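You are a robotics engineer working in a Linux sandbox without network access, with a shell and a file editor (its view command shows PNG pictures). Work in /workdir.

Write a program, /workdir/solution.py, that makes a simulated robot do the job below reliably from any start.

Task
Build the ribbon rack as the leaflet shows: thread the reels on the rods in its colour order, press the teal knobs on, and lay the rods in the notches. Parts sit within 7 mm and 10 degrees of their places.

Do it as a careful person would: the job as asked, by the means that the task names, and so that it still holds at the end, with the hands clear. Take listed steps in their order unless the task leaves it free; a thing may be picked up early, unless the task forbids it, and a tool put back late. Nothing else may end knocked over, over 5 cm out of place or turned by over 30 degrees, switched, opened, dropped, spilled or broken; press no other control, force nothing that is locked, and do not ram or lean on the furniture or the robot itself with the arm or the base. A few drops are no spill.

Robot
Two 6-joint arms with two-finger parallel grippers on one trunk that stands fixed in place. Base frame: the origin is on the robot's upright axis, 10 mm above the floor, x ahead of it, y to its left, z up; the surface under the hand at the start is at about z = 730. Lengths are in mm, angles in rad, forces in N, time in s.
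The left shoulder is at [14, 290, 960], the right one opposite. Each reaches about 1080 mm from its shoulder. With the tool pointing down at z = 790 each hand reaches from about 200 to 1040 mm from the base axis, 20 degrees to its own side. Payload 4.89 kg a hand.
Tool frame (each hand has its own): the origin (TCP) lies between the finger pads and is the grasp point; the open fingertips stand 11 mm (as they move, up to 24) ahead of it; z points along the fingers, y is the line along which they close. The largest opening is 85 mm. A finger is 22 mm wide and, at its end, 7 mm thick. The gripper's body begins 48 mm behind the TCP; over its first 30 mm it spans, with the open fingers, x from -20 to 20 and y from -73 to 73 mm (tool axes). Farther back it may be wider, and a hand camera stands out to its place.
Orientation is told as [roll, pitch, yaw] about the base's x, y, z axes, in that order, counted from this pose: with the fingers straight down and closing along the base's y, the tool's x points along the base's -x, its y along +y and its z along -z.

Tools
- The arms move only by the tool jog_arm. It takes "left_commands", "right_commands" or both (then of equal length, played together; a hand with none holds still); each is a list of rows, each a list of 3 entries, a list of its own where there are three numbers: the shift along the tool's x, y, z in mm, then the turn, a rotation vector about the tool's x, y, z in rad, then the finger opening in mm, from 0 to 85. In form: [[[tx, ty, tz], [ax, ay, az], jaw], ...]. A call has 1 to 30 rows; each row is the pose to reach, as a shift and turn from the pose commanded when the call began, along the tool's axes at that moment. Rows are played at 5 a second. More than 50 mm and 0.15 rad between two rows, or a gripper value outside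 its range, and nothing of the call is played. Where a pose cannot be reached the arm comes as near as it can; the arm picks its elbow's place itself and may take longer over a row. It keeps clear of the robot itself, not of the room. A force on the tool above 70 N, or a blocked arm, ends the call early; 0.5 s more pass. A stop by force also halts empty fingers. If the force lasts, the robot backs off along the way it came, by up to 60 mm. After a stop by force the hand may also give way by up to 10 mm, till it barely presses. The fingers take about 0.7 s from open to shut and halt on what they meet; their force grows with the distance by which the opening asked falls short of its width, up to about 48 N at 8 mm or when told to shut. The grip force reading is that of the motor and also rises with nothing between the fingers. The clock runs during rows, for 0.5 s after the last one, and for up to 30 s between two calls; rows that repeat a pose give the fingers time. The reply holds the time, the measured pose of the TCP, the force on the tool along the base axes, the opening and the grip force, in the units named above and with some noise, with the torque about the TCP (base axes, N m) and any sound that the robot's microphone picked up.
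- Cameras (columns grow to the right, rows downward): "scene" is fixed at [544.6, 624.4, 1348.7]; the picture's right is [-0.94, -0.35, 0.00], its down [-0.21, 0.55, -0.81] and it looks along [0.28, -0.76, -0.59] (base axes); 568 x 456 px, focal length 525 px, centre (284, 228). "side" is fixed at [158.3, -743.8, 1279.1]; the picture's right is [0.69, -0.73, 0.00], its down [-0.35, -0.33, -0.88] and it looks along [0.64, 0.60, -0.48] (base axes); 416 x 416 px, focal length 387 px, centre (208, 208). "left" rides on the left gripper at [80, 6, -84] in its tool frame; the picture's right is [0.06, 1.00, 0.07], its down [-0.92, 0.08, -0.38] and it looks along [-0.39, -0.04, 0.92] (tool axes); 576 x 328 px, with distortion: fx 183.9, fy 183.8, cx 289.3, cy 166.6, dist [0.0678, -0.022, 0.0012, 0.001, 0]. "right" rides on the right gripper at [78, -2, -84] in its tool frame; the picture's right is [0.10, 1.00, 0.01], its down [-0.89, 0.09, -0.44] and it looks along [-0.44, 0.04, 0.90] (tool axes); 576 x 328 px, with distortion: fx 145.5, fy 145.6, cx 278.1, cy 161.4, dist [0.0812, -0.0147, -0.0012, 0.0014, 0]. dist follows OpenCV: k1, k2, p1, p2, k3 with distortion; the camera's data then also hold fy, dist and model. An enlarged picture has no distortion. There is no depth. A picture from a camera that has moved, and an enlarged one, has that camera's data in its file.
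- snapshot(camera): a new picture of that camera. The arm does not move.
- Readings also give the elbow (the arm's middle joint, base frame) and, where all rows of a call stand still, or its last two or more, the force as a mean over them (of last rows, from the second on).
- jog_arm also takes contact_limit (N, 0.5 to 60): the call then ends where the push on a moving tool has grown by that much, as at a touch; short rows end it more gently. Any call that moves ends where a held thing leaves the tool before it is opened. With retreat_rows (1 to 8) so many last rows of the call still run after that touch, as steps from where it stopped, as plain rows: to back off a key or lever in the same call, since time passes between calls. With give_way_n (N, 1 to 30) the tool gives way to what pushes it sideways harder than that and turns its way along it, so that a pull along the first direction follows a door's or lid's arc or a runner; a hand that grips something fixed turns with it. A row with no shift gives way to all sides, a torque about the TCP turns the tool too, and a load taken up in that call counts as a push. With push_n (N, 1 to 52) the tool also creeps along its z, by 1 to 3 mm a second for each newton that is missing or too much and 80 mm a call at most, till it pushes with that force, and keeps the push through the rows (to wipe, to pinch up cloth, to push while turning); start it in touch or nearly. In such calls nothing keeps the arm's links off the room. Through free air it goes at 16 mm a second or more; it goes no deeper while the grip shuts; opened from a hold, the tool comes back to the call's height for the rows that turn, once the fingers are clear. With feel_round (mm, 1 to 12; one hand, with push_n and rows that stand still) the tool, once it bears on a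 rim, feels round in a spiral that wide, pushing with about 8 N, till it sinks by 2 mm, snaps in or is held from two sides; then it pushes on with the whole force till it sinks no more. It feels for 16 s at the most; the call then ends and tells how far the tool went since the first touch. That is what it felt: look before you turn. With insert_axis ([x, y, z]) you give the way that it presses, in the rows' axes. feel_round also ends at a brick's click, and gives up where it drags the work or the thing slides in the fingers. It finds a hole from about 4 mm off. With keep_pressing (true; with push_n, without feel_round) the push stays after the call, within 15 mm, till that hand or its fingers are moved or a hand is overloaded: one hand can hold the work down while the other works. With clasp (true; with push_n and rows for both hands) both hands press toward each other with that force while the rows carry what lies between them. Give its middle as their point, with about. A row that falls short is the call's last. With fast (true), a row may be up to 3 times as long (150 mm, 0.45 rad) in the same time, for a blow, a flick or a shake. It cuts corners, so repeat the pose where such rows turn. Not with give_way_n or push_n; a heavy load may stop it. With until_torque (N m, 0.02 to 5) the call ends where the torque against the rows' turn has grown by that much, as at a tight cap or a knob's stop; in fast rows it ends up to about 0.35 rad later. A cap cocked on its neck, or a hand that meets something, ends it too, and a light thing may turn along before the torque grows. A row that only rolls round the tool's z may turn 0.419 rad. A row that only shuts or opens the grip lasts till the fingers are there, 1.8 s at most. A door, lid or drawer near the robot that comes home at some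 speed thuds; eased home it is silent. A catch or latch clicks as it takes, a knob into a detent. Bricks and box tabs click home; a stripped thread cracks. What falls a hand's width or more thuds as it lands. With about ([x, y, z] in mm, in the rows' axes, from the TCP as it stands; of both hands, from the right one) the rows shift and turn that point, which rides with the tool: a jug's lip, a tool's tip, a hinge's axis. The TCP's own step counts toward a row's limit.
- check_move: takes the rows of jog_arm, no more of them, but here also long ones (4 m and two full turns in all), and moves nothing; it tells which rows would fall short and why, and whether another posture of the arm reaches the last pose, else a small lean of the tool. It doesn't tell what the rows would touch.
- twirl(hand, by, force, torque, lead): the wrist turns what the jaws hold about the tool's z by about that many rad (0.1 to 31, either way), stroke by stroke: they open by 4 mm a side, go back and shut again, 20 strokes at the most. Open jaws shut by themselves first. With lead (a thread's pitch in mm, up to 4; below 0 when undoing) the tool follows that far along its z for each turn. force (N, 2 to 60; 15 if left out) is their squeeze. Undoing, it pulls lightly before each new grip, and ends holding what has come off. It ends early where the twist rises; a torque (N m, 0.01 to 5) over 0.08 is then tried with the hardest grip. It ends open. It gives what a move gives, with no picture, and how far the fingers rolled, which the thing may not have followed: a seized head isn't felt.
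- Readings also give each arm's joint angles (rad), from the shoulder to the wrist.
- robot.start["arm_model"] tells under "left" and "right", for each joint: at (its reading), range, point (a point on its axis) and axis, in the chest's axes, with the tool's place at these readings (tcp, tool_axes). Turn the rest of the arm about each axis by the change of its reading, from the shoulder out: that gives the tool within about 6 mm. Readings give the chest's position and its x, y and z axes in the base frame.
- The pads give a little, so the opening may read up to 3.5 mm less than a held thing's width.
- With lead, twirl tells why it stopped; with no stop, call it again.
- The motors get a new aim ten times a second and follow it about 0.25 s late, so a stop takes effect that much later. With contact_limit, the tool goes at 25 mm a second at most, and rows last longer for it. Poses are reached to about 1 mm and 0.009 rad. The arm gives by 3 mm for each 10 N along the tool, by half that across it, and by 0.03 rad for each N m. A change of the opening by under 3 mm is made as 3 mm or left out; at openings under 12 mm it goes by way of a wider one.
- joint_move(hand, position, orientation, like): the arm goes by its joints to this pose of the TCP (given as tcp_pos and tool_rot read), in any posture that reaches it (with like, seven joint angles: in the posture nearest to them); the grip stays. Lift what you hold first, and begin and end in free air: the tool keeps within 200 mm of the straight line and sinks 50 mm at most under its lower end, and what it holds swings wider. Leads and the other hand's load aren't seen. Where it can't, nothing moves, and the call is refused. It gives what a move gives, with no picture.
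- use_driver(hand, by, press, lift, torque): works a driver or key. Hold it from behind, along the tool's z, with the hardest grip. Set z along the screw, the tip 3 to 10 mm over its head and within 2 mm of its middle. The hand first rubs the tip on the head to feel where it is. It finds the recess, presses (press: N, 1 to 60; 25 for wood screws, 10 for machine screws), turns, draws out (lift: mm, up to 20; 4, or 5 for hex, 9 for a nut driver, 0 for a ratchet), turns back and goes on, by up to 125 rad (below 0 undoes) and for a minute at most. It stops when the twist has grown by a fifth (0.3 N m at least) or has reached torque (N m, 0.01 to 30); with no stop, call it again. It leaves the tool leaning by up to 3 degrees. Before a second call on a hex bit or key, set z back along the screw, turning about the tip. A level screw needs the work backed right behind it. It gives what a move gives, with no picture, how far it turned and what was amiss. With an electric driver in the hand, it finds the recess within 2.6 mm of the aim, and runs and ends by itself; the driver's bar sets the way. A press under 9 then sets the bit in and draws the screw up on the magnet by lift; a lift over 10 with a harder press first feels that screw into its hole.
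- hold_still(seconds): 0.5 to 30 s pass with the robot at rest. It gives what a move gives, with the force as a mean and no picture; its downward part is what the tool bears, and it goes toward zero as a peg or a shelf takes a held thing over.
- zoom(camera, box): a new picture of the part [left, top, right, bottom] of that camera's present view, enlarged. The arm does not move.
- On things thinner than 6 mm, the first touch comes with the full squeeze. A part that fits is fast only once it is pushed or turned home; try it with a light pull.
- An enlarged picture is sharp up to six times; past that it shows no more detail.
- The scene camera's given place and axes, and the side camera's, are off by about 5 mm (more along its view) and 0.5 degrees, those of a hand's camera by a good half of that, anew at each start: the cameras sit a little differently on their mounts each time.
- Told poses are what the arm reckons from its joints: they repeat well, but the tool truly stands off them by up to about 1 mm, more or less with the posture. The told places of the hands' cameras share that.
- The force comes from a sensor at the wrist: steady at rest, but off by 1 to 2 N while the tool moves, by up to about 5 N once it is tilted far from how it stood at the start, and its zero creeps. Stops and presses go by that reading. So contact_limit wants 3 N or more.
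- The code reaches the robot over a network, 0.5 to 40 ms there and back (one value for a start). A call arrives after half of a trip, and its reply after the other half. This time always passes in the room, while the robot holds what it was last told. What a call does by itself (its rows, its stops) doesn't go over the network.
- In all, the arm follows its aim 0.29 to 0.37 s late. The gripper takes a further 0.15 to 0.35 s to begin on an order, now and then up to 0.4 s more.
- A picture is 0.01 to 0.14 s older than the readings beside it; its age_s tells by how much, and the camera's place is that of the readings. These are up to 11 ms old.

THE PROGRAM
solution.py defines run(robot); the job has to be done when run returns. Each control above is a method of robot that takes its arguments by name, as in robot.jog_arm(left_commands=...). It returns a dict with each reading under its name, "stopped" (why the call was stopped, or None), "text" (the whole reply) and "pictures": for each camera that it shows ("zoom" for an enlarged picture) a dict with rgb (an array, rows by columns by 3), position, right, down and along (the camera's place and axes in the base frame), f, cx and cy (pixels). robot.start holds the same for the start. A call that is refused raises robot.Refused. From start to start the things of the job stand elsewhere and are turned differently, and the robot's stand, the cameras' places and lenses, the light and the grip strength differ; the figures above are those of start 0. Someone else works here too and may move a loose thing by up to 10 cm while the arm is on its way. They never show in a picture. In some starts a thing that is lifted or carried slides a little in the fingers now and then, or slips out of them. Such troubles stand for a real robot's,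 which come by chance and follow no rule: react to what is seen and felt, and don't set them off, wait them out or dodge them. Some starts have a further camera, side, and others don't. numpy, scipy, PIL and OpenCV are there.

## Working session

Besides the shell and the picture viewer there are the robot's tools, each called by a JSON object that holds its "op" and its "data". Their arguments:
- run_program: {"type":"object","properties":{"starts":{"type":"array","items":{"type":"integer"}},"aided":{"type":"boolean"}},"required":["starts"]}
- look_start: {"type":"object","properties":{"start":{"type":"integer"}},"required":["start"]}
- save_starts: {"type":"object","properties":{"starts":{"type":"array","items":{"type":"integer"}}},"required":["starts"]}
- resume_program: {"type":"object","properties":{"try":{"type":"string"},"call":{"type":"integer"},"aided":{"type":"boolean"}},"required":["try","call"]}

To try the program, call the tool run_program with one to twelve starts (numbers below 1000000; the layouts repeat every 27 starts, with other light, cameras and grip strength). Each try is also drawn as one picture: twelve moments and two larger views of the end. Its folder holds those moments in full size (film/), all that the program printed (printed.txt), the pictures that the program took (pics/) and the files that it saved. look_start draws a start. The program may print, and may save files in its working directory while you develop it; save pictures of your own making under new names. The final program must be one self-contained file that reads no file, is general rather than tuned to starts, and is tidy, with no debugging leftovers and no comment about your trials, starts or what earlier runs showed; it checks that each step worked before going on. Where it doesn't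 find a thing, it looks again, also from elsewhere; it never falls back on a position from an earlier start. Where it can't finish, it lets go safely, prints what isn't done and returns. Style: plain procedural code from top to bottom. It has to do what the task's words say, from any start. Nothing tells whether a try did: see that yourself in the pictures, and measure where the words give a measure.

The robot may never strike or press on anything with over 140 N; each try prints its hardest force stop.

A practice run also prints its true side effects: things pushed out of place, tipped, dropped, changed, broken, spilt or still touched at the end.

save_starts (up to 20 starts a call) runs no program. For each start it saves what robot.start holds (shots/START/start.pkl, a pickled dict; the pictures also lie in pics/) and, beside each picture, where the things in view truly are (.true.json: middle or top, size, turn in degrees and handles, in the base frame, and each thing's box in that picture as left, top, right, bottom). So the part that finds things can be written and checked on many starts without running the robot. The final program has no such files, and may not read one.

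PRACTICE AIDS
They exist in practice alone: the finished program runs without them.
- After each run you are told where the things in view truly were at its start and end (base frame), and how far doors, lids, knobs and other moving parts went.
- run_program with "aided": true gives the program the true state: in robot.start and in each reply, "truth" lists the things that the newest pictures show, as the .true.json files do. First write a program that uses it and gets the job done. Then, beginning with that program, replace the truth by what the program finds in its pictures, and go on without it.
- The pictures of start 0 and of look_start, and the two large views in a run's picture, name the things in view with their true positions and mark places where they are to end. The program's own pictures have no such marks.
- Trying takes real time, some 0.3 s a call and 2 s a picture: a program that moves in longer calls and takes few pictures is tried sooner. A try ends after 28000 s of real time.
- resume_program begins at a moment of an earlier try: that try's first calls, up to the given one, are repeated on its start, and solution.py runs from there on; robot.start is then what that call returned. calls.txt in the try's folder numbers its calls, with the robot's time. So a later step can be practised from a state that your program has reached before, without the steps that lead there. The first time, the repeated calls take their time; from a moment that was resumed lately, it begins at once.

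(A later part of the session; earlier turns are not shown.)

{"op": "run_program", "data": {"starts": [13,17,1,2,4,5,6,8,9,10,11,12], "aided": true}}

```text
start 13: the program ran to its end; ended at 751 s after 501 calls; force stops 0; side effects: none; picture: runs/012_start13/film.png
truly, at the start (base frame, mm): ribbon rack base middle [806.0, -4.0, 739.0], turned 102.0 degrees; rack side middle [852.0, 265.0, 789.0], turned 88.0 degrees; reel rod middle [707.0, 152.0, 811.0], turned 33.0 degrees; pink twine reel middle [677.0, -417.0, 747.0], turned -41.0 degrees; yellow twine reel middle [592.0, 202.0, 747.0], turned 143.0 degrees; green twine reel middle [556.0, 370.0, 739.0], turned 15.0 degrees; blue twine reel middle [722.0, -384.0, 747.0], turned 78.0 degrees; purple twine reel middle [752.0, 215.0, 747.0], turned 64.0 degrees; red twine reel middle [726.0, -194.0, 747.0], turned -143.0 degrees; rack side middle [884.0, -241.0, 789.0], turned 106.0 degrees; reel rod middle [899.0, -145.0, 811.0], turned -43.0 degrees; blue ribbon reel middle [616.0, -290.0, 744.0], turned 78.0 degrees; red ribbon reel middle [778.0, -280.0, 747.0], turned 55.0 degrees; yellow ribbon reel middle [669.0, 211.0, 747.0], turned 46.0 degrees; purple ribbon reel middle [641.0, 386.0, 747.0], turned 81.0 degrees; pink ribbon reel middle [722.0, 372.0, 747.0], turned 159.0 degrees
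truly, at the end (base frame, mm): ribbon rack base middle [806.0, -4.0, 739.0], turned 102.0 degrees; rack side middle [793.0, 58.0, 785.0], turned -168.0 degrees; reel rod middle [773.0, -20.0, 821.0], turned -168.0 degrees; pink twine reel middle [849.0, -43.0, 785.0], turned 12.0 degrees; yellow twine reel middle [845.0, -26.0, 785.0], turned 12.0 degrees; green twine reel middle [841.0, -5.0, 785.0], turned 12.0 degrees; blue twine reel middle [838.0, 13.0, 785.0], turned -168.0 degrees; purple twine reel middle [834.0, 30.0, 785.0], turned 12.0 degrees; red twine reel middle [830.0, 47.0, 785.0], turned -168.0 degrees; rack side middle [819.0, -67.0, 785.0], turned -168.0 degrees; reel rod middle [841.0, -6.0, 786.0], turned 12.0 degrees; blue ribbon reel middle [780.0, -57.0, 820.0], turned 12.0 degrees; red ribbon reel middle [777.0, -39.0, 820.0], turned 12.0 degrees; yellow ribbon reel middle [773.0, -19.0, 820.0], turned -168.0 degrees; purple ribbon reel middle [769.0, -1.0, 820.0], turned -168.0 degrees; pink ribbon reel middle [765.0, 16.0, 820.0], turned 12.0 degrees
Trouble: the purple twine reel is not where it was expected
Trouble: the twine rod is not where it was expected
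The ribbon rack is built.

start 17: the program ran to its end; ended at 693 s after 472 calls; force stops 0; side effects: none; picture: runs/012_start17/film.png
truly, at the start (base frame, mm): ribbon rack base middle [672.0, -20.0, 741.0], turned -169.0 degrees; rack side middle [777.0, 288.0, 790.0], turned 93.0 degrees; reel rod middle [671.0, 135.0, 803.0], turned -178.0 degrees; pink twine reel middle [626.0, 261.0, 749.0], turned 131.0 degrees; yellow twine reel middle [597.0, -390.0, 749.0], turned -115.0 degrees; green twine reel middle [484.0, 327.0, 741.0], turned 179.0 degrees; blue twine reel middle [822.0, -310.0, 749.0], turned -51.0 degrees; purple twine reel middle [503.0, 165.0, 746.0], turned -81.0 degrees; red twine reel middle [831.0, -122.0, 741.0], turned -79.0 degrees; rack side middle [788.0, -270.0, 790.0], turned 92.0 degrees; reel rod middle [721.0, -332.0, 811.0], turned -13.0 degrees; blue ribbon reel middle [561.0, 253.0, 749.0], turned -77.0 degrees; red ribbon reel middle [612.0, 391.0, 749.0], turned 179.0 degrees; yellow ribbon reel middle [791.0, -376.0, 749.0], turned 174.0 degrees; purple ribbon reel middle [611.0, -300.0, 749.0], turned -66.0 degrees; pink ribbon reel middle [688.0, -386.0, 749.0], turned 29.0 degrees
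truly, at the end (base frame, mm): ribbon rack base middle [672.0, -20.0, 741.0], turned -169.0 degrees; rack side middle [611.0, -32.0, 786.0], turned -79.0 degrees; reel rod middle [673.0, 15.0, 787.0], turned 102.0 degrees; pink twine reel middle [708.0, 23.0, 786.0], turned 102.0 degrees; yellow twine reel middle [691.0, 19.0, 786.0], turned -78.0 degrees; green twine reel middle [672.0, 15.0, 786.0], turned 101.0 degrees; blue twine reel middle [655.0, 12.0, 786.0], turned -79.0 degrees; purple twine reel middle [638.0, 8.0, 786.0], turned -79.0 degrees; red twine reel middle [621.0, 5.0, 786.0], turned -78.0 degrees; rack side middle [732.0, -7.0, 786.0], turned -79.0 degrees; reel rod middle [688.0, -51.0, 820.0], turned 102.0 degrees; blue ribbon reel middle [723.0, -44.0, 819.0], turned -78.0 degrees; red ribbon reel middle [706.0, -47.0, 819.0], turned 102.0 degrees; yellow ribbon reel middle [686.0, -51.0, 819.0], turned -78.0 degrees; purple ribbon reel middle [670.0, -55.0, 819.0], turned 103.0 degrees; pink ribbon reel middle [653.0, -58.0, 819.0], turned 102.0 degrees
Trouble: the second knob is not where it was expected
The ribbon rack is built.

start 1: the program ran to its end; ended at 709 s after 481 calls; force stops 0; side effects: none; picture: runs/012_start1/film.png
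truly, at the start (base frame, mm): ribbon rack base middle [807.0, -3.0, 747.0], turned 177.0 degrees; rack side middle [813.0, 262.0, 796.0], turned 97.0 degrees; reel rod middle [820.0, 117.0, 809.0], turned 38.0 degrees; pink twine reel middle [871.0, 305.0, 747.0], turned -28.0 degrees; yellow twine reel middle [670.0, 296.0, 755.0], turned 135.0 degrees; green twine reel middle [881.0, -367.0, 755.0], turned 14.0 degrees; blue twine reel middle [707.0, -437.0, 752.0], turned 111.0 degrees; purple twine reel middle [538.0, 115.0, 747.0], turned -52.0 degrees; red twine reel middle [759.0, -155.0, 747.0], turned 78.0 degrees; rack side middle [848.0, -272.0, 796.0], turned 103.0 degrees; reel rod middle [734.0, -233.0, 816.0], turned 76.0 degrees; blue ribbon reel middle [669.0, 154.0, 755.0], turned 83.0 degrees; red ribbon reel middle [780.0, -369.0, 755.0], turned 135.0 degrees; yellow ribbon reel middle [597.0, 244.0, 755.0], turned 30.0 degrees; purple ribbon reel middle [638.0, -343.0, 755.0], turned 148.0 degrees; pink ribbon reel middle [629.0, -237.0, 755.0], turned 87.0 degrees
truly, at the end (base frame, mm): ribbon rack base middle [807.0, -3.0, 747.0], turned 177.0 degrees; rack side middle [746.0, 0.0, 791.0], turned -93.0 degrees; reel rod middle [814.0, -36.0, 826.0], turned 87.0 degrees; pink twine reel middle [852.0, 28.0, 792.0], turned 87.0 degrees; yellow twine reel middle [835.0, 29.0, 792.0], turned 87.0 degrees; green twine reel middle [815.0, 30.0, 792.0], turned 87.0 degrees; blue twine reel middle [798.0, 31.0, 792.0], turned 87.0 degrees; purple twine reel middle [781.0, 32.0, 792.0], turned -93.0 degrees; red twine reel middle [765.0, 32.0, 792.0], turned 87.0 degrees; rack side middle [868.0, -6.0, 791.0], turned -93.0 degrees; reel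 rod middle [817.0, 30.0, 793.0], turned 87.0 degrees; blue ribbon reel middle [849.0, -38.0, 825.0], turned 87.0 degrees; red ribbon reel middle [832.0, -37.0, 825.0], turned 87.0 degrees; yellow ribbon reel middle [812.0, -36.0, 825.0], turned -93.0 degrees; purple ribbon reel middle [795.0, -35.0, 825.0], turned 87.0 degrees; pink ribbon reel middle [778.0, -34.0, 825.0], turned 87.0 degrees
Trouble: the green ribbon reel is not where it was expected
The ribbon rack is built.

start 2: the program ran to its end; ended at 757 s after 482 calls; force stops 0; side effects: none; picture: runs/012_start2/film.png
truly, at the start (base frame, mm): ribbon rack base middle [839.0, -127.0, 754.0], turned -180.0 degrees; rack side middle [938.0, 106.0, 806.0], turned 87.0 degrees; reel rod middle [879.0, 264.0, 820.0], turned -101.0 degrees; pink twine reel middle [752.0, 96.0, 762.0], turned -5.0 degrees; yellow twine reel middle [866.0, -504.0, 762.0], turned 148.0 degrees; green twine reel middle [712.0, 27.0, 762.0], turned 76.0 degrees; blue twine reel middle [929.0, -14.0, 762.0], turned 67.0 degrees; purple twine reel middle [736.0, -394.0, 762.0], turned 86.0 degrees; red twine reel middle [642.0, -526.0, 762.0], turned 83.0 degrees; rack side middle [901.0, -399.0, 806.0], turned 93.0 degrees; reel rod middle [726.0, -524.0, 828.0], turned 90.0 degrees; blue ribbon reel middle [620.0, -412.0, 762.0], turned -95.0 degrees; red ribbon reel middle [774.0, 257.0, 758.0], turned 57.0 degrees; yellow ribbon reel middle [938.0, -492.0, 762.0], turned 36.0 degrees; purple ribbon reel middle [686.0, 122.0, 762.0], turned -167.0 degrees; pink ribbon reel middle [732.0, -301.0, 762.0], turned -33.0 degrees
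truly, at the end (base frame, mm): ribbon rack base middle [839.0, -127.0, 754.0], turned -180.0 degrees; rack side middle [905.0, -126.0, 801.0], turned -89.0 degrees; reel rod middle [850.0, -162.0, 838.0], turned 91.0 degrees; pink twine reel middle [887.0, -91.0, 802.0], turned 91.0 degrees; yellow twine reel middle [869.0, -91.0, 802.0], turned -89.0 degrees; green twine reel middle [847.0, -92.0, 802.0], turned 91.0 degrees; blue twine reel middle [829.0, -92.0, 802.0], turned 91.0 degrees; purple twine reel middle [811.0, -92.0, 802.0], turned 90.0 degrees; red twine reel middle [793.0, -92.0, 802.0], turned -89.0 degrees; rack side middle [774.0, -127.0, 801.0], turned -89.0 degrees; reel rod middle [849.0, -92.0, 803.0], turned -89.0 degrees; blue ribbon reel middle [888.0, -162.0, 837.0], turned -89.0 degrees; red ribbon reel middle [870.0, -162.0, 837.0], turned -89.0 degrees; yellow ribbon reel middle [848.0, -162.0, 837.0], turned -89.0 degrees; purple ribbon reel middle [830.0, -162.0, 837.0], turned 91.0 degrees; pink ribbon reel middle [812.0, -163.0, 837.0], turned -89.0 degrees
The ribbon rack is built.

start 4: the program ran to its end; ended at 711 s after 479 calls; force stops 0; side effects: none; picture: runs/012_start4/film.png
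truly, at the start (base frame, mm): ribbon rack base middle [780.0, -92.0, 742.0], turned 133.0 degrees; rack side middle [940.0, 169.0, 792.0], turned 81.0 degrees; reel rod middle [823.0, 192.0, 814.0], turned 138.0 degrees; pink twine reel middle [694.0, 324.0, 749.0], turned 108.0 degrees; yellow twine reel middle [731.0, 124.0, 749.0], turned -125.0 degrees; green twine reel middle [831.0, -437.0, 749.0], turned 57.0 degrees; blue twine reel middle [687.0, -312.0, 749.0], turned -78.0 degrees; purple twine reel middle [893.0, 296.0, 749.0], turned -40.0 degrees; red twine reel middle [657.0, -485.0, 749.0], turned 25.0 degrees; rack side middle [883.0, -339.0, 792.0], turned 102.0 degrees; reel rod middle [742.0, -252.0, 814.0], turned 42.0 degrees; blue ribbon reel middle [714.0, -473.0, 749.0], turned -150.0 degrees; red ribbon reel middle [676.0, 192.0, 749.0], turned 20.0 degrees; yellow ribbon reel middle [691.0, -378.0, 749.0], turned -118.0 degrees; purple ribbon reel middle [790.0, 301.0, 749.0], turned 153.0 degrees; pink ribbon reel middle [608.0, -288.0, 749.0], turned 78.0 degrees
truly, at the end (base frame, mm): ribbon rack base middle [780.0, -92.0, 742.0], turned 133.0 degrees; rack side middle [736.0, -46.0, 788.0], turned -137.0 degrees; reel rod middle [811.0, -76.0, 789.0], turned -137.0 degrees; pink twine reel middle [836.0, -103.0, 788.0], turned 43.0 degrees; yellow twine reel middle [824.0, -90.0, 788.0], turned -137.0 degrees; green twine reel middle [810.0, -75.0, 788.0], turned 43.0 degrees; blue twine reel middle [798.0, -62.0, 788.0], turned -137.0 degrees; purple twine reel middle [786.0, -49.0, 788.0], turned 42.0 degrees; red twine reel middle [774.0, -36.0, 788.0], turned 43.0 degrees; rack side middle [823.0, -139.0, 788.0], turned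 -137.0 degrees; reel rod middle [760.0, -123.0, 823.0], turned 43.0 degrees; blue ribbon reel middle [785.0, -150.0, 822.0], turned 43.0 degrees; red ribbon reel middle [773.0, -137.0, 822.0], turned 41.0 degrees; yellow ribbon reel middle [758.0, -121.0, 822.0], turned -138.0 degrees; purple ribbon reel middle [747.0, -108.0, 822.0], turned 42.0 degrees; pink ribbon reel middle [735.0, -96.0, 822.0], turned 42.0 degrees
Trouble: the blue ribbon reel is not where it was expected
The ribbon rack is built.

start 5: the program ran to its end; ended at 924 s after 804 calls; force stops 0; side effects: none; picture: runs/012_start5/film.png
truly, at the start (base frame, mm): ribbon rack base middle [708.0, -68.0, 755.0], turned -70.0 degrees; rack side middle [834.0, 176.0, 804.0], turned 90.0 degrees; reel rod middle [838.0, 66.0, 826.0], turned -111.0 degrees; pink twine reel middle [706.0, 322.0, 755.0], turned -1.0 degrees; yellow twine reel middle [799.0, -492.0, 763.0], turned -76.0 degrees; green twine reel middle [691.0, -474.0, 763.0], turned -167.0 degrees; blue twine reel middle [583.0, -413.0, 763.0], turned 1.0 degrees; purple twine reel middle [547.0, 199.0, 759.0], turned -95.0 degrees; red twine reel middle [693.0, 271.0, 763.0], turned -21.0 degrees; rack side middle [815.0, -394.0, 804.0], turned 76.0 degrees; reel rod middle [725.0, -220.0, 818.0], turned -113.0 degrees; blue ribbon reel middle [636.0, 168.0, 763.0], turned 96.0 degrees; red ribbon reel middle [762.0, -441.0, 763.0], turned -78.0 degrees; yellow ribbon reel middle [539.0, -266.0, 755.0], turned 71.0 degrees; purple ribbon reel middle [581.0, 128.0, 763.0], turned 76.0 degrees; pink ribbon reel middle [794.0, 259.0, 763.0], turned 154.0 degrees
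truly, at the end (base frame, mm): ribbon rack base middle [708.0, -68.0, 755.0], turned -70.0 degrees; rack side middle [686.0, -9.0, 800.0], turned 20.0 degrees; reel rod middle [672.0, -71.0, 802.0], turned 20.0 degrees; pink twine reel middle [660.0, -37.0, 801.0], turned 20.0 degrees; yellow twine reel middle [666.0, -54.0, 801.0], turned -160.0 degrees; green twine reel middle [673.0, -73.0, 801.0], turned 21.0 degrees; blue twine reel middle [679.0, -89.0, 801.0], turned -160.0 degrees; purple twine reel middle [685.0, -105.0, 801.0], turned 20.0 degrees; red twine reel middle [691.0, -122.0, 801.0], turned 21.0 degrees; rack side middle [730.0, -127.0, 800.0], turned 20.0 degrees; reel rod middle [736.0, -46.0, 835.0], turned -159.0 degrees; blue ribbon reel middle [724.0, -13.0, 834.0], turned 21.0 degrees; red ribbon reel middle [730.0, -29.0, 834.0], turned -159.0 degrees; yellow ribbon reel middle [737.0, -48.0, 834.0], turned 21.0 degrees; purple ribbon reel middle [743.0, -64.0, 834.0], turned 21.0 degrees; pink ribbon reel middle [750.0, -80.0, 834.0], turned 21.0 degrees
Trouble: the base is not in sight
Trouble: the base is not in sight
Trouble: the base is not in sight
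Trouble: the first knob did not go over the rod's tip
The ribbon rack is built.

start 6: the program ran to its end; ended at 337 s after 525 calls; force stops 0; side effects: none; picture: runs/012_start6/film.png
truly, at the start (base frame, mm): ribbon rack base middle [768.0, -36.0, 753.0], turned -85.0 degrees; rack side middle [902.0, 188.0, 803.0], turned 75.0 degrees; reel rod middle [665.0, 74.0, 817.0], turned -96.0 degrees; pink twine reel middle [747.0, 327.0, 761.0], turned -27.0 degrees; yellow twine reel middle [871.0, -435.0, 761.0], turned -6.0 degrees; green twine reel middle [887.0, 79.0, 761.0], turned -66.0 degrees; blue twine reel middle [745.0, -336.0, 761.0], turned -3.0 degrees; purple twine reel middle [638.0, 206.0, 761.0], turned 143.0 degrees; red twine reel middle [949.0, -352.0, 758.0], turned 59.0 degrees; rack side middle [893.0, -327.0, 803.0], turned 94.0 degrees; reel rod middle [846.0, -506.0, 817.0], turned 2.0 degrees; blue ribbon reel middle [607.0, -323.0, 759.0], turned 101.0 degrees; red ribbon reel middle [832.0, -269.0, 761.0], turned -68.0 degrees; yellow ribbon reel middle [843.0, 259.0, 761.0], turned 44.0 degrees; purple ribbon reel middle [736.0, 238.0, 761.0], turned -13.0 degrees; pink ribbon reel middle [758.0, 142.0, 761.0], turned -173.0 degrees
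truly, at the end (base frame, mm): ribbon rack base middle [768.0, -36.0, 753.0], turned -85.0 degrees; rack side middle [902.0, 188.0, 803.0], turned 75.0 degrees; reel rod middle [681.0, 152.0, 825.0], turned -95.0 degrees; pink twine reel middle [747.0, 327.0, 761.0], turned -27.0 degrees; yellow twine reel middle [871.0, -435.0, 761.0], turned -6.0 degrees; green twine reel middle [887.0, 79.0, 761.0], turned -66.0 degrees; blue twine reel middle [745.0, -336.0, 761.0], turned -3.0 degrees; purple twine reel middle [638.0, 206.0, 761.0], turned 143.0 degrees; red twine reel middle [950.0, -352.0, 758.0], turned 59.0 degrees; rack side middle [762.0, 27.0, 799.0], turned 5.0 degrees; reel rod middle [631.0, -159.0, 817.0], turned 32.0 degrees; blue ribbon reel middle [607.0, -323.0, 759.0], turned 101.0 degrees; red ribbon reel middle [832.0, -269.0, 761.0], turned -68.0 degrees; yellow ribbon reel middle [843.0, 259.0, 761.0], turned 44.0 degrees; purple ribbon reel middle [736.0, 238.0, 761.0], turned -13.0 degrees; pink ribbon reel middle [758.0, 142.0, 761.0], turned -173.0 degrees
Trouble: the second side is nowhere to be seen
Trouble: the second side is nowhere to be seen
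Trouble: the second side is nowhere to be seen
Trouble: the second side is nowhere to be seen
Trouble: the second side is nowhere to be seen
Not done: put side 2 into its slot; find the remaining parts; thread ribbon reel 1; thread ribbon reel 2; thread ribbon reel 3; thread ribbon reel 4; thread ribbon reel 5; thread ribbon reel 6; thread twine reel 1; thread twine reel 2; thread twine reel 3; thread twine reel 4; thread twine reel 5; thread twine reel 6; press a knob onto the ribbon rod; press a knob onto the twine rod; lay the ribbon rod into its notches; lay the twine rod into its notches

start 8: the program ran to its end; ended at 395 s after 461 calls; force stops 0; side effects: none; picture: runs/012_start8/film.png
truly, at the start (base frame, mm): ribbon rack base middle [712.0, 107.0, 739.0], turned -91.0 degrees; rack side middle [795.0, 394.0, 790.0], turned 88.0 degrees; reel rod middle [658.0, 392.0, 811.0], turned -22.0 degrees; pink twine reel middle [770.0, -65.0, 747.0], turned -35.0 degrees; yellow twine reel middle [615.0, -16.0, 739.0], turned -2.0 degrees; green twine reel middle [756.0, 332.0, 747.0], turned 43.0 degrees; blue twine reel middle [530.0, 481.0, 747.0], turned 4.0 degrees; purple twine reel middle [541.0, 263.0, 739.0], turned -27.0 degrees; red twine reel middle [700.0, -13.0, 743.0], turned -67.0 degrees; rack side middle [832.0, -113.0, 790.0], turned 108.0 degrees; reel rod middle [875.0, -188.0, 811.0], turned 34.0 degrees; blue ribbon reel middle [700.0, -150.0, 747.0], turned 159.0 degrees; red ribbon reel middle [637.0, 320.0, 747.0], turned -125.0 degrees; yellow ribbon reel middle [761.0, -252.0, 747.0], turned 50.0 degrees; purple ribbon reel middle [524.0, 334.0, 747.0], turned 48.0 degrees; pink ribbon reel middle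 [674.0, 469.0, 747.0], turned -178.0 degrees
truly, at the end (base frame, mm): ribbon rack base middle [712.0, 107.0, 739.0], turned -91.0 degrees; rack side middle [713.0, 171.0, 785.0], turned -1.0 degrees; reel rod middle [694.0, -103.0, 811.0], turned -74.0 degrees; pink twine reel middle [770.0, -65.0, 747.0], turned -35.0 degrees; yellow twine reel middle [615.0, -16.0, 739.0], turned -2.0 degrees; green twine reel middle [756.0, 332.0, 747.0], turned 43.0 degrees; blue twine reel middle [530.0, 481.0, 747.0], turned 4.0 degrees; purple twine reel middle [541.0, 263.0, 739.0], turned -27.0 degrees; red twine reel middle [700.0, -13.0, 743.0], turned -67.0 degrees; rack side middle [710.0, 44.0, 785.0], turned -2.0 degrees; reel rod middle [560.0, 120.0, 804.0], turned 57.0 degrees; blue ribbon reel middle [694.0, -103.0, 774.0], turned 154.0 degrees; red ribbon reel middle [637.0, 320.0, 747.0], turned -125.0 degrees; yellow ribbon reel middle [761.0, -252.0, 747.0], turned 50.0 degrees; purple ribbon reel middle [524.0, 334.0, 747.0], turned 48.0 degrees; pink ribbon reel middle [674.0, 469.0, 747.0], turned -178.0 degrees
Trouble: the blue ribbon reel is not where it was expected
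Trouble: the ribbon rod is not where it was expected
Trouble: the ribbon rod is nowhere to be seen
Trouble: the ribbon rod is nowhere to be seen
Trouble: the ribbon rod is nowhere to be seen
Not done: thread ribbon reel 1; thread ribbon reel 2; thread ribbon reel 3; thread ribbon reel 4; thread ribbon reel 5; thread ribbon reel 6; thread twine reel 1; thread twine reel 2; thread twine reel 3; thread twine reel 4; thread twine reel 5; thread twine reel 6; press a knob onto the ribbon rod; press a knob onto the twine rod; lay the ribbon rod into its notches; lay the twine rod into its notches

start 9: the program ran to its end; ended at 766 s after 519 calls; force stops 0; side effects: none; picture: runs/012_start9/film.png
truly, at the start (base frame, mm): ribbon rack base middle [600.0, 36.0, 742.0], turned 160.0 degrees; rack side middle [692.0, 328.0, 791.0], turned 105.0 degrees; reel rod middle [522.0, 190.0, 812.0], turned -116.0 degrees; pink twine reel middle [548.0, 299.0, 750.0], turned -68.0 degrees; yellow twine reel middle [470.0, -380.0, 747.0], turned 83.0 degrees; green twine reel middle [446.0, 227.0, 750.0], turned 144.0 degrees; blue twine reel middle [740.0, -124.0, 750.0], turned -146.0 degrees; purple twine reel middle [471.0, 165.0, 750.0], turned -136.0 degrees; red twine reel middle [526.0, -274.0, 750.0], turned 134.0 degrees; rack side middle [737.0, -237.0, 791.0], turned 96.0 degrees; reel rod middle [665.0, -192.0, 812.0], turned 151.0 degrees; blue ribbon reel middle [479.0, -185.0, 750.0], turned 41.0 degrees; red ribbon reel middle [758.0, 350.0, 742.0], turned 159.0 degrees; yellow ribbon reel middle [609.0, -274.0, 750.0], turned -75.0 degrees; purple ribbon reel middle [619.0, 404.0, 750.0], turned -62.0 degrees; pink ribbon reel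 middle [599.0, -343.0, 750.0], turned -166.0 degrees
truly, at the end (base frame, mm): ribbon rack base middle [600.0, 36.0, 742.0], turned 160.0 degrees; rack side middle [541.0, 56.0, 787.0], turned -110.0 degrees; reel rod middle [619.0, 64.0, 788.0], turned -109.0 degrees; pink twine reel middle [653.0, 52.0, 787.0], turned -109.0 degrees; yellow twine reel middle [637.0, 58.0, 787.0], turned -109.0 degrees; green twine reel middle [618.0, 64.0, 787.0], turned 71.0 degrees; blue twine reel middle [601.0, 70.0, 787.0], turned 70.0 degrees; purple twine reel middle [585.0, 76.0, 787.0], turned -109.0 degrees; red twine reel middle [569.0, 82.0, 787.0], turned 70.0 degrees; rack side middle [658.0, 14.0, 787.0], turned -109.0 degrees; reel rod middle [597.0, -1.0, 822.0], turned -110.0 degrees; blue ribbon reel middle [631.0, -13.0, 821.0], turned 70.0 degrees; red ribbon reel middle [615.0, -7.0, 821.0], turned 70.0 degrees; yellow ribbon reel middle [596.0, 0.0, 821.0], turned -110.0 degrees; purple ribbon reel middle [580.0, 5.0, 821.0], turned -109.0 degrees; pink ribbon reel middle [563.0, 11.0, 821.0], turned -109.0 degrees
Trouble: the ribbon rod slipped out of the fingers
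Trouble: the fingers did not get down to the ribbon rod
The ribbon rack is built.

start 10: the program ran to its end; ended at 687 s after 460 calls; force stops 0; side effects: none; picture: runs/012_start10/film.png
truly, at the start (base frame, mm): ribbon rack base middle [771.0, 53.0, 748.0], turned 12.0 degrees; rack side middle [876.0, 354.0, 800.0], turned 96.0 degrees; reel rod middle [762.0, 276.0, 822.0], turned -17.0 degrees; pink twine reel middle [936.0, 380.0, 753.0], turned -148.0 degrees; yellow twine reel middle [920.0, -296.0, 756.0], turned -67.0 degrees; green twine reel middle [842.0, -291.0, 756.0], turned -34.0 degrees; blue twine reel middle [661.0, 229.0, 756.0], turned 53.0 degrees; purple twine reel middle [781.0, 398.0, 756.0], turned -108.0 degrees; red twine reel middle [736.0, -154.0, 756.0], turned -141.0 degrees; rack side middle [902.0, -190.0, 800.0], turned 97.0 degrees; reel rod middle [773.0, -196.0, 822.0], turned 106.0 degrees; blue ribbon reel middle [624.0, -198.0, 756.0], turned -161.0 degrees; red ribbon reel middle [600.0, 406.0, 756.0], turned -67.0 degrees; yellow ribbon reel middle [943.0, -181.0, 756.0], turned -149.0 degrees; purple ribbon reel middle [677.0, 453.0, 756.0], turned -109.0 degrees; pink ribbon reel middle [635.0, -128.0, 756.0], turned 99.0 degrees
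truly, at the end (base frame, mm): ribbon rack base middle [771.0, 55.0, 748.0], turned 12.0 degrees; rack side middle [835.0, 70.0, 795.0], turned 102.0 degrees; reel rod middle [755.0, 88.0, 832.0], turned 102.0 degrees; pink twine reel middle [733.0, 11.0, 796.0], turned 102.0 degrees; yellow twine reel middle [750.0, 15.0, 796.0], turned 102.0 degrees; green twine reel middle [770.0, 19.0, 796.0], turned 103.0 degrees; blue twine reel middle [789.0, 23.0, 796.0], turned 102.0 degrees; purple twine reel middle [807.0, 27.0, 796.0], turned 102.0 degrees; red twine reel middle [824.0, 31.0, 796.0], turned -78.0 degrees; rack side middle [707.0, 42.0, 795.0], turned 102.0 degrees; reel rod middle [770.0, 19.0, 797.0], turned -78.0 degrees; blue ribbon reel middle [718.0, 80.0, 831.0], turned -78.0 degrees; red ribbon reel middle [735.0, 84.0, 831.0], turned 102.0 degrees; yellow ribbon reel middle [756.0, 89.0, 831.0], turned -76.0 degrees; purple ribbon reel middle [774.0, 93.0, 831.0], turned -78.0 degrees; pink ribbon reel middle [792.0, 96.0, 831.0], turned 102.0 degrees
The ribbon rack is built.

start 11: the program ran to its end; ended at 723 s after 508 calls; force stops 0; side effects: none; picture: runs/012_start11/film.png
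truly, at the start (base frame, mm): ribbon rack base middle [694.0, 65.0, 745.0], turned 23.0 degrees; rack side middle [693.0, 344.0, 795.0], turned 106.0 degrees; reel rod middle [443.0, 297.0, 817.0], turned -86.0 degrees; pink twine reel middle [542.0, 296.0, 752.0], turned 85.0 degrees; yellow twine reel middle [480.0, 226.0, 752.0], turned -36.0 degrees; green twine reel middle [559.0, -315.0, 752.0], turned 117.0 degrees; blue twine reel middle [813.0, -244.0, 752.0], turned -140.0 degrees; purple twine reel middle [731.0, -249.0, 752.0], turned 60.0 degrees; red twine reel middle [534.0, 193.0, 752.0], turned 112.0 degrees; rack side middle [775.0, -198.0, 795.0], turned 94.0 degrees; reel rod middle [608.0, -112.0, 817.0], turned 58.0 degrees; blue ribbon reel middle [698.0, -344.0, 749.0], turned 55.0 degrees; red ribbon reel middle [780.0, 337.0, 750.0], turned 117.0 degrees; yellow ribbon reel middle [722.0, -90.0, 752.0], turned -144.0 degrees; purple ribbon reel middle [640.0, 456.0, 752.0], turned 114.0 degrees; pink ribbon reel middle [621.0, -252.0, 752.0], turned -51.0 degrees
truly, at the end (base frame, mm): ribbon rack base middle [694.0, 66.0, 745.0], turned 23.0 degrees; rack side middle [753.0, 91.0, 791.0], turned 113.0 degrees; reel rod middle [673.0, 94.0, 826.0], turned 113.0 degrees; pink twine reel middle [665.0, 16.0, 791.0], turned -67.0 degrees; yellow twine reel middle [682.0, 23.0, 791.0], turned -67.0 degrees; green twine reel middle [701.0, 31.0, 791.0], turned -67.0 degrees; blue twine reel middle [717.0, 38.0, 791.0], turned 113.0 degrees; purple twine reel middle [734.0, 45.0, 791.0], turned -67.0 degrees; red twine reel middle [750.0, 52.0, 791.0], turned -67.0 degrees; rack side middle [635.0, 41.0, 791.0], turned 113.0 degrees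; reel rod middle [700.0, 31.0, 792.0], turned -67.0 degrees; blue ribbon reel middle [638.0, 80.0, 825.0], turned -67.0 degrees; red ribbon reel middle [655.0, 86.0, 825.0], turned 113.0 degrees; yellow ribbon reel middle [674.0, 95.0, 825.0], turned 113.0 degrees; purple ribbon reel middle [690.0, 101.0, 825.0], turned -67.0 degrees; pink ribbon reel middle [707.0, 108.0, 825.0], turned -67.0 degrees
Trouble: the blue ribbon reel is not where it was expected
Trouble: the pink ribbon reel slipped out of the fingers
The ribbon rack is built.

start 12: the program ran to its end; ended at 412 s after 522 calls; force stops 0; side effects: none; picture: runs/012_start12/film.png
truly, at the start (base frame, mm): ribbon rack base middle [673.0, 97.0, 752.0], turned -141.0 degrees; rack side middle [794.0, 414.0, 800.0], turned 111.0 degrees; reel rod middle [592.0, 336.0, 821.0], turned 99.0 degrees; pink twine reel middle [549.0, 219.0, 752.0], turned -124.0 degrees; yellow twine reel middle [784.0, -223.0, 759.0], turned -77.0 degrees; green twine reel middle [525.0, 448.0, 756.0], turned -162.0 degrees; blue twine reel middle [671.0, -63.0, 759.0], turned 47.0 degrees; purple twine reel middle [737.0, 512.0, 759.0], turned -149.0 degrees; red twine reel middle [574.0, -250.0, 759.0], turned -89.0 degrees; rack side middle [844.0, -172.0, 800.0], turned 85.0 degrees; reel rod middle [876.0, -113.0, 821.0], turned 76.0 degrees; blue ribbon reel middle [730.0, -274.0, 759.0], turned 43.0 degrees; red ribbon reel middle [633.0, 256.0, 759.0], turned -125.0 degrees; yellow ribbon reel middle [713.0, 276.0, 759.0], turned -139.0 degrees; purple ribbon reel middle [869.0, 368.0, 757.0], turned 158.0 degrees; pink ribbon reel middle [626.0, -124.0, 759.0], turned 70.0 degrees
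truly, at the end (base frame, mm): ribbon rack base middle [673.0, 97.0, 752.0], turned -141.0 degrees; rack side middle [721.0, 136.0, 796.0], turned -51.0 degrees; reel rod middle [555.0, -3.0, 813.0], turned 70.0 degrees; pink twine reel middle [549.0, 219.0, 752.0], turned -124.0 degrees; yellow twine reel middle [784.0, -223.0, 759.0], turned -77.0 degrees; green twine reel middle [525.0, 448.0, 756.0], turned -162.0 degrees; blue twine reel middle [671.0, -63.0, 759.0], turned 47.0 degrees; purple twine reel middle [737.0, 512.0, 759.0], turned -149.0 degrees; red twine reel middle [574.0, -250.0, 759.0], turned -89.0 degrees; rack side middle [626.0, 59.0, 796.0], turned -51.0 degrees; reel rod middle [876.0, -113.0, 821.0], turned 76.0 degrees; blue ribbon reel middle [555.0, -3.0, 778.0], turned -62.0 degrees; red ribbon reel middle [633.0, 256.0, 759.0], turned -125.0 degrees; yellow ribbon reel middle [713.0, 276.0, 759.0], turned -139.0 degrees; purple ribbon reel middle [869.0, 368.0, 757.0], turned 158.0 degrees; pink ribbon reel middle [626.0, -124.0, 759.0], turned 70.0 degrees
Trouble: the blue ribbon reel is not where it was expected
Trouble: the ribbon rod is not where it was expected
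Trouble: the ribbon rod is nowhere to be seen
Trouble: the ribbon rod is nowhere to be seen
Trouble: the ribbon rod is nowhere to be seen
Not done: thread ribbon reel 1; thread ribbon reel 2; thread ribbon reel 3; thread ribbon reel 4; thread ribbon reel 5; thread ribbon reel 6; thread twine reel 1; thread twine reel 2; thread twine reel 3; thread twine reel 4; thread twine reel 5; thread twine reel 6; press a knob onto the ribbon rod; press a knob onto the twine rod; lay the ribbon rod into its notches; lay the twine rod into its notches
```

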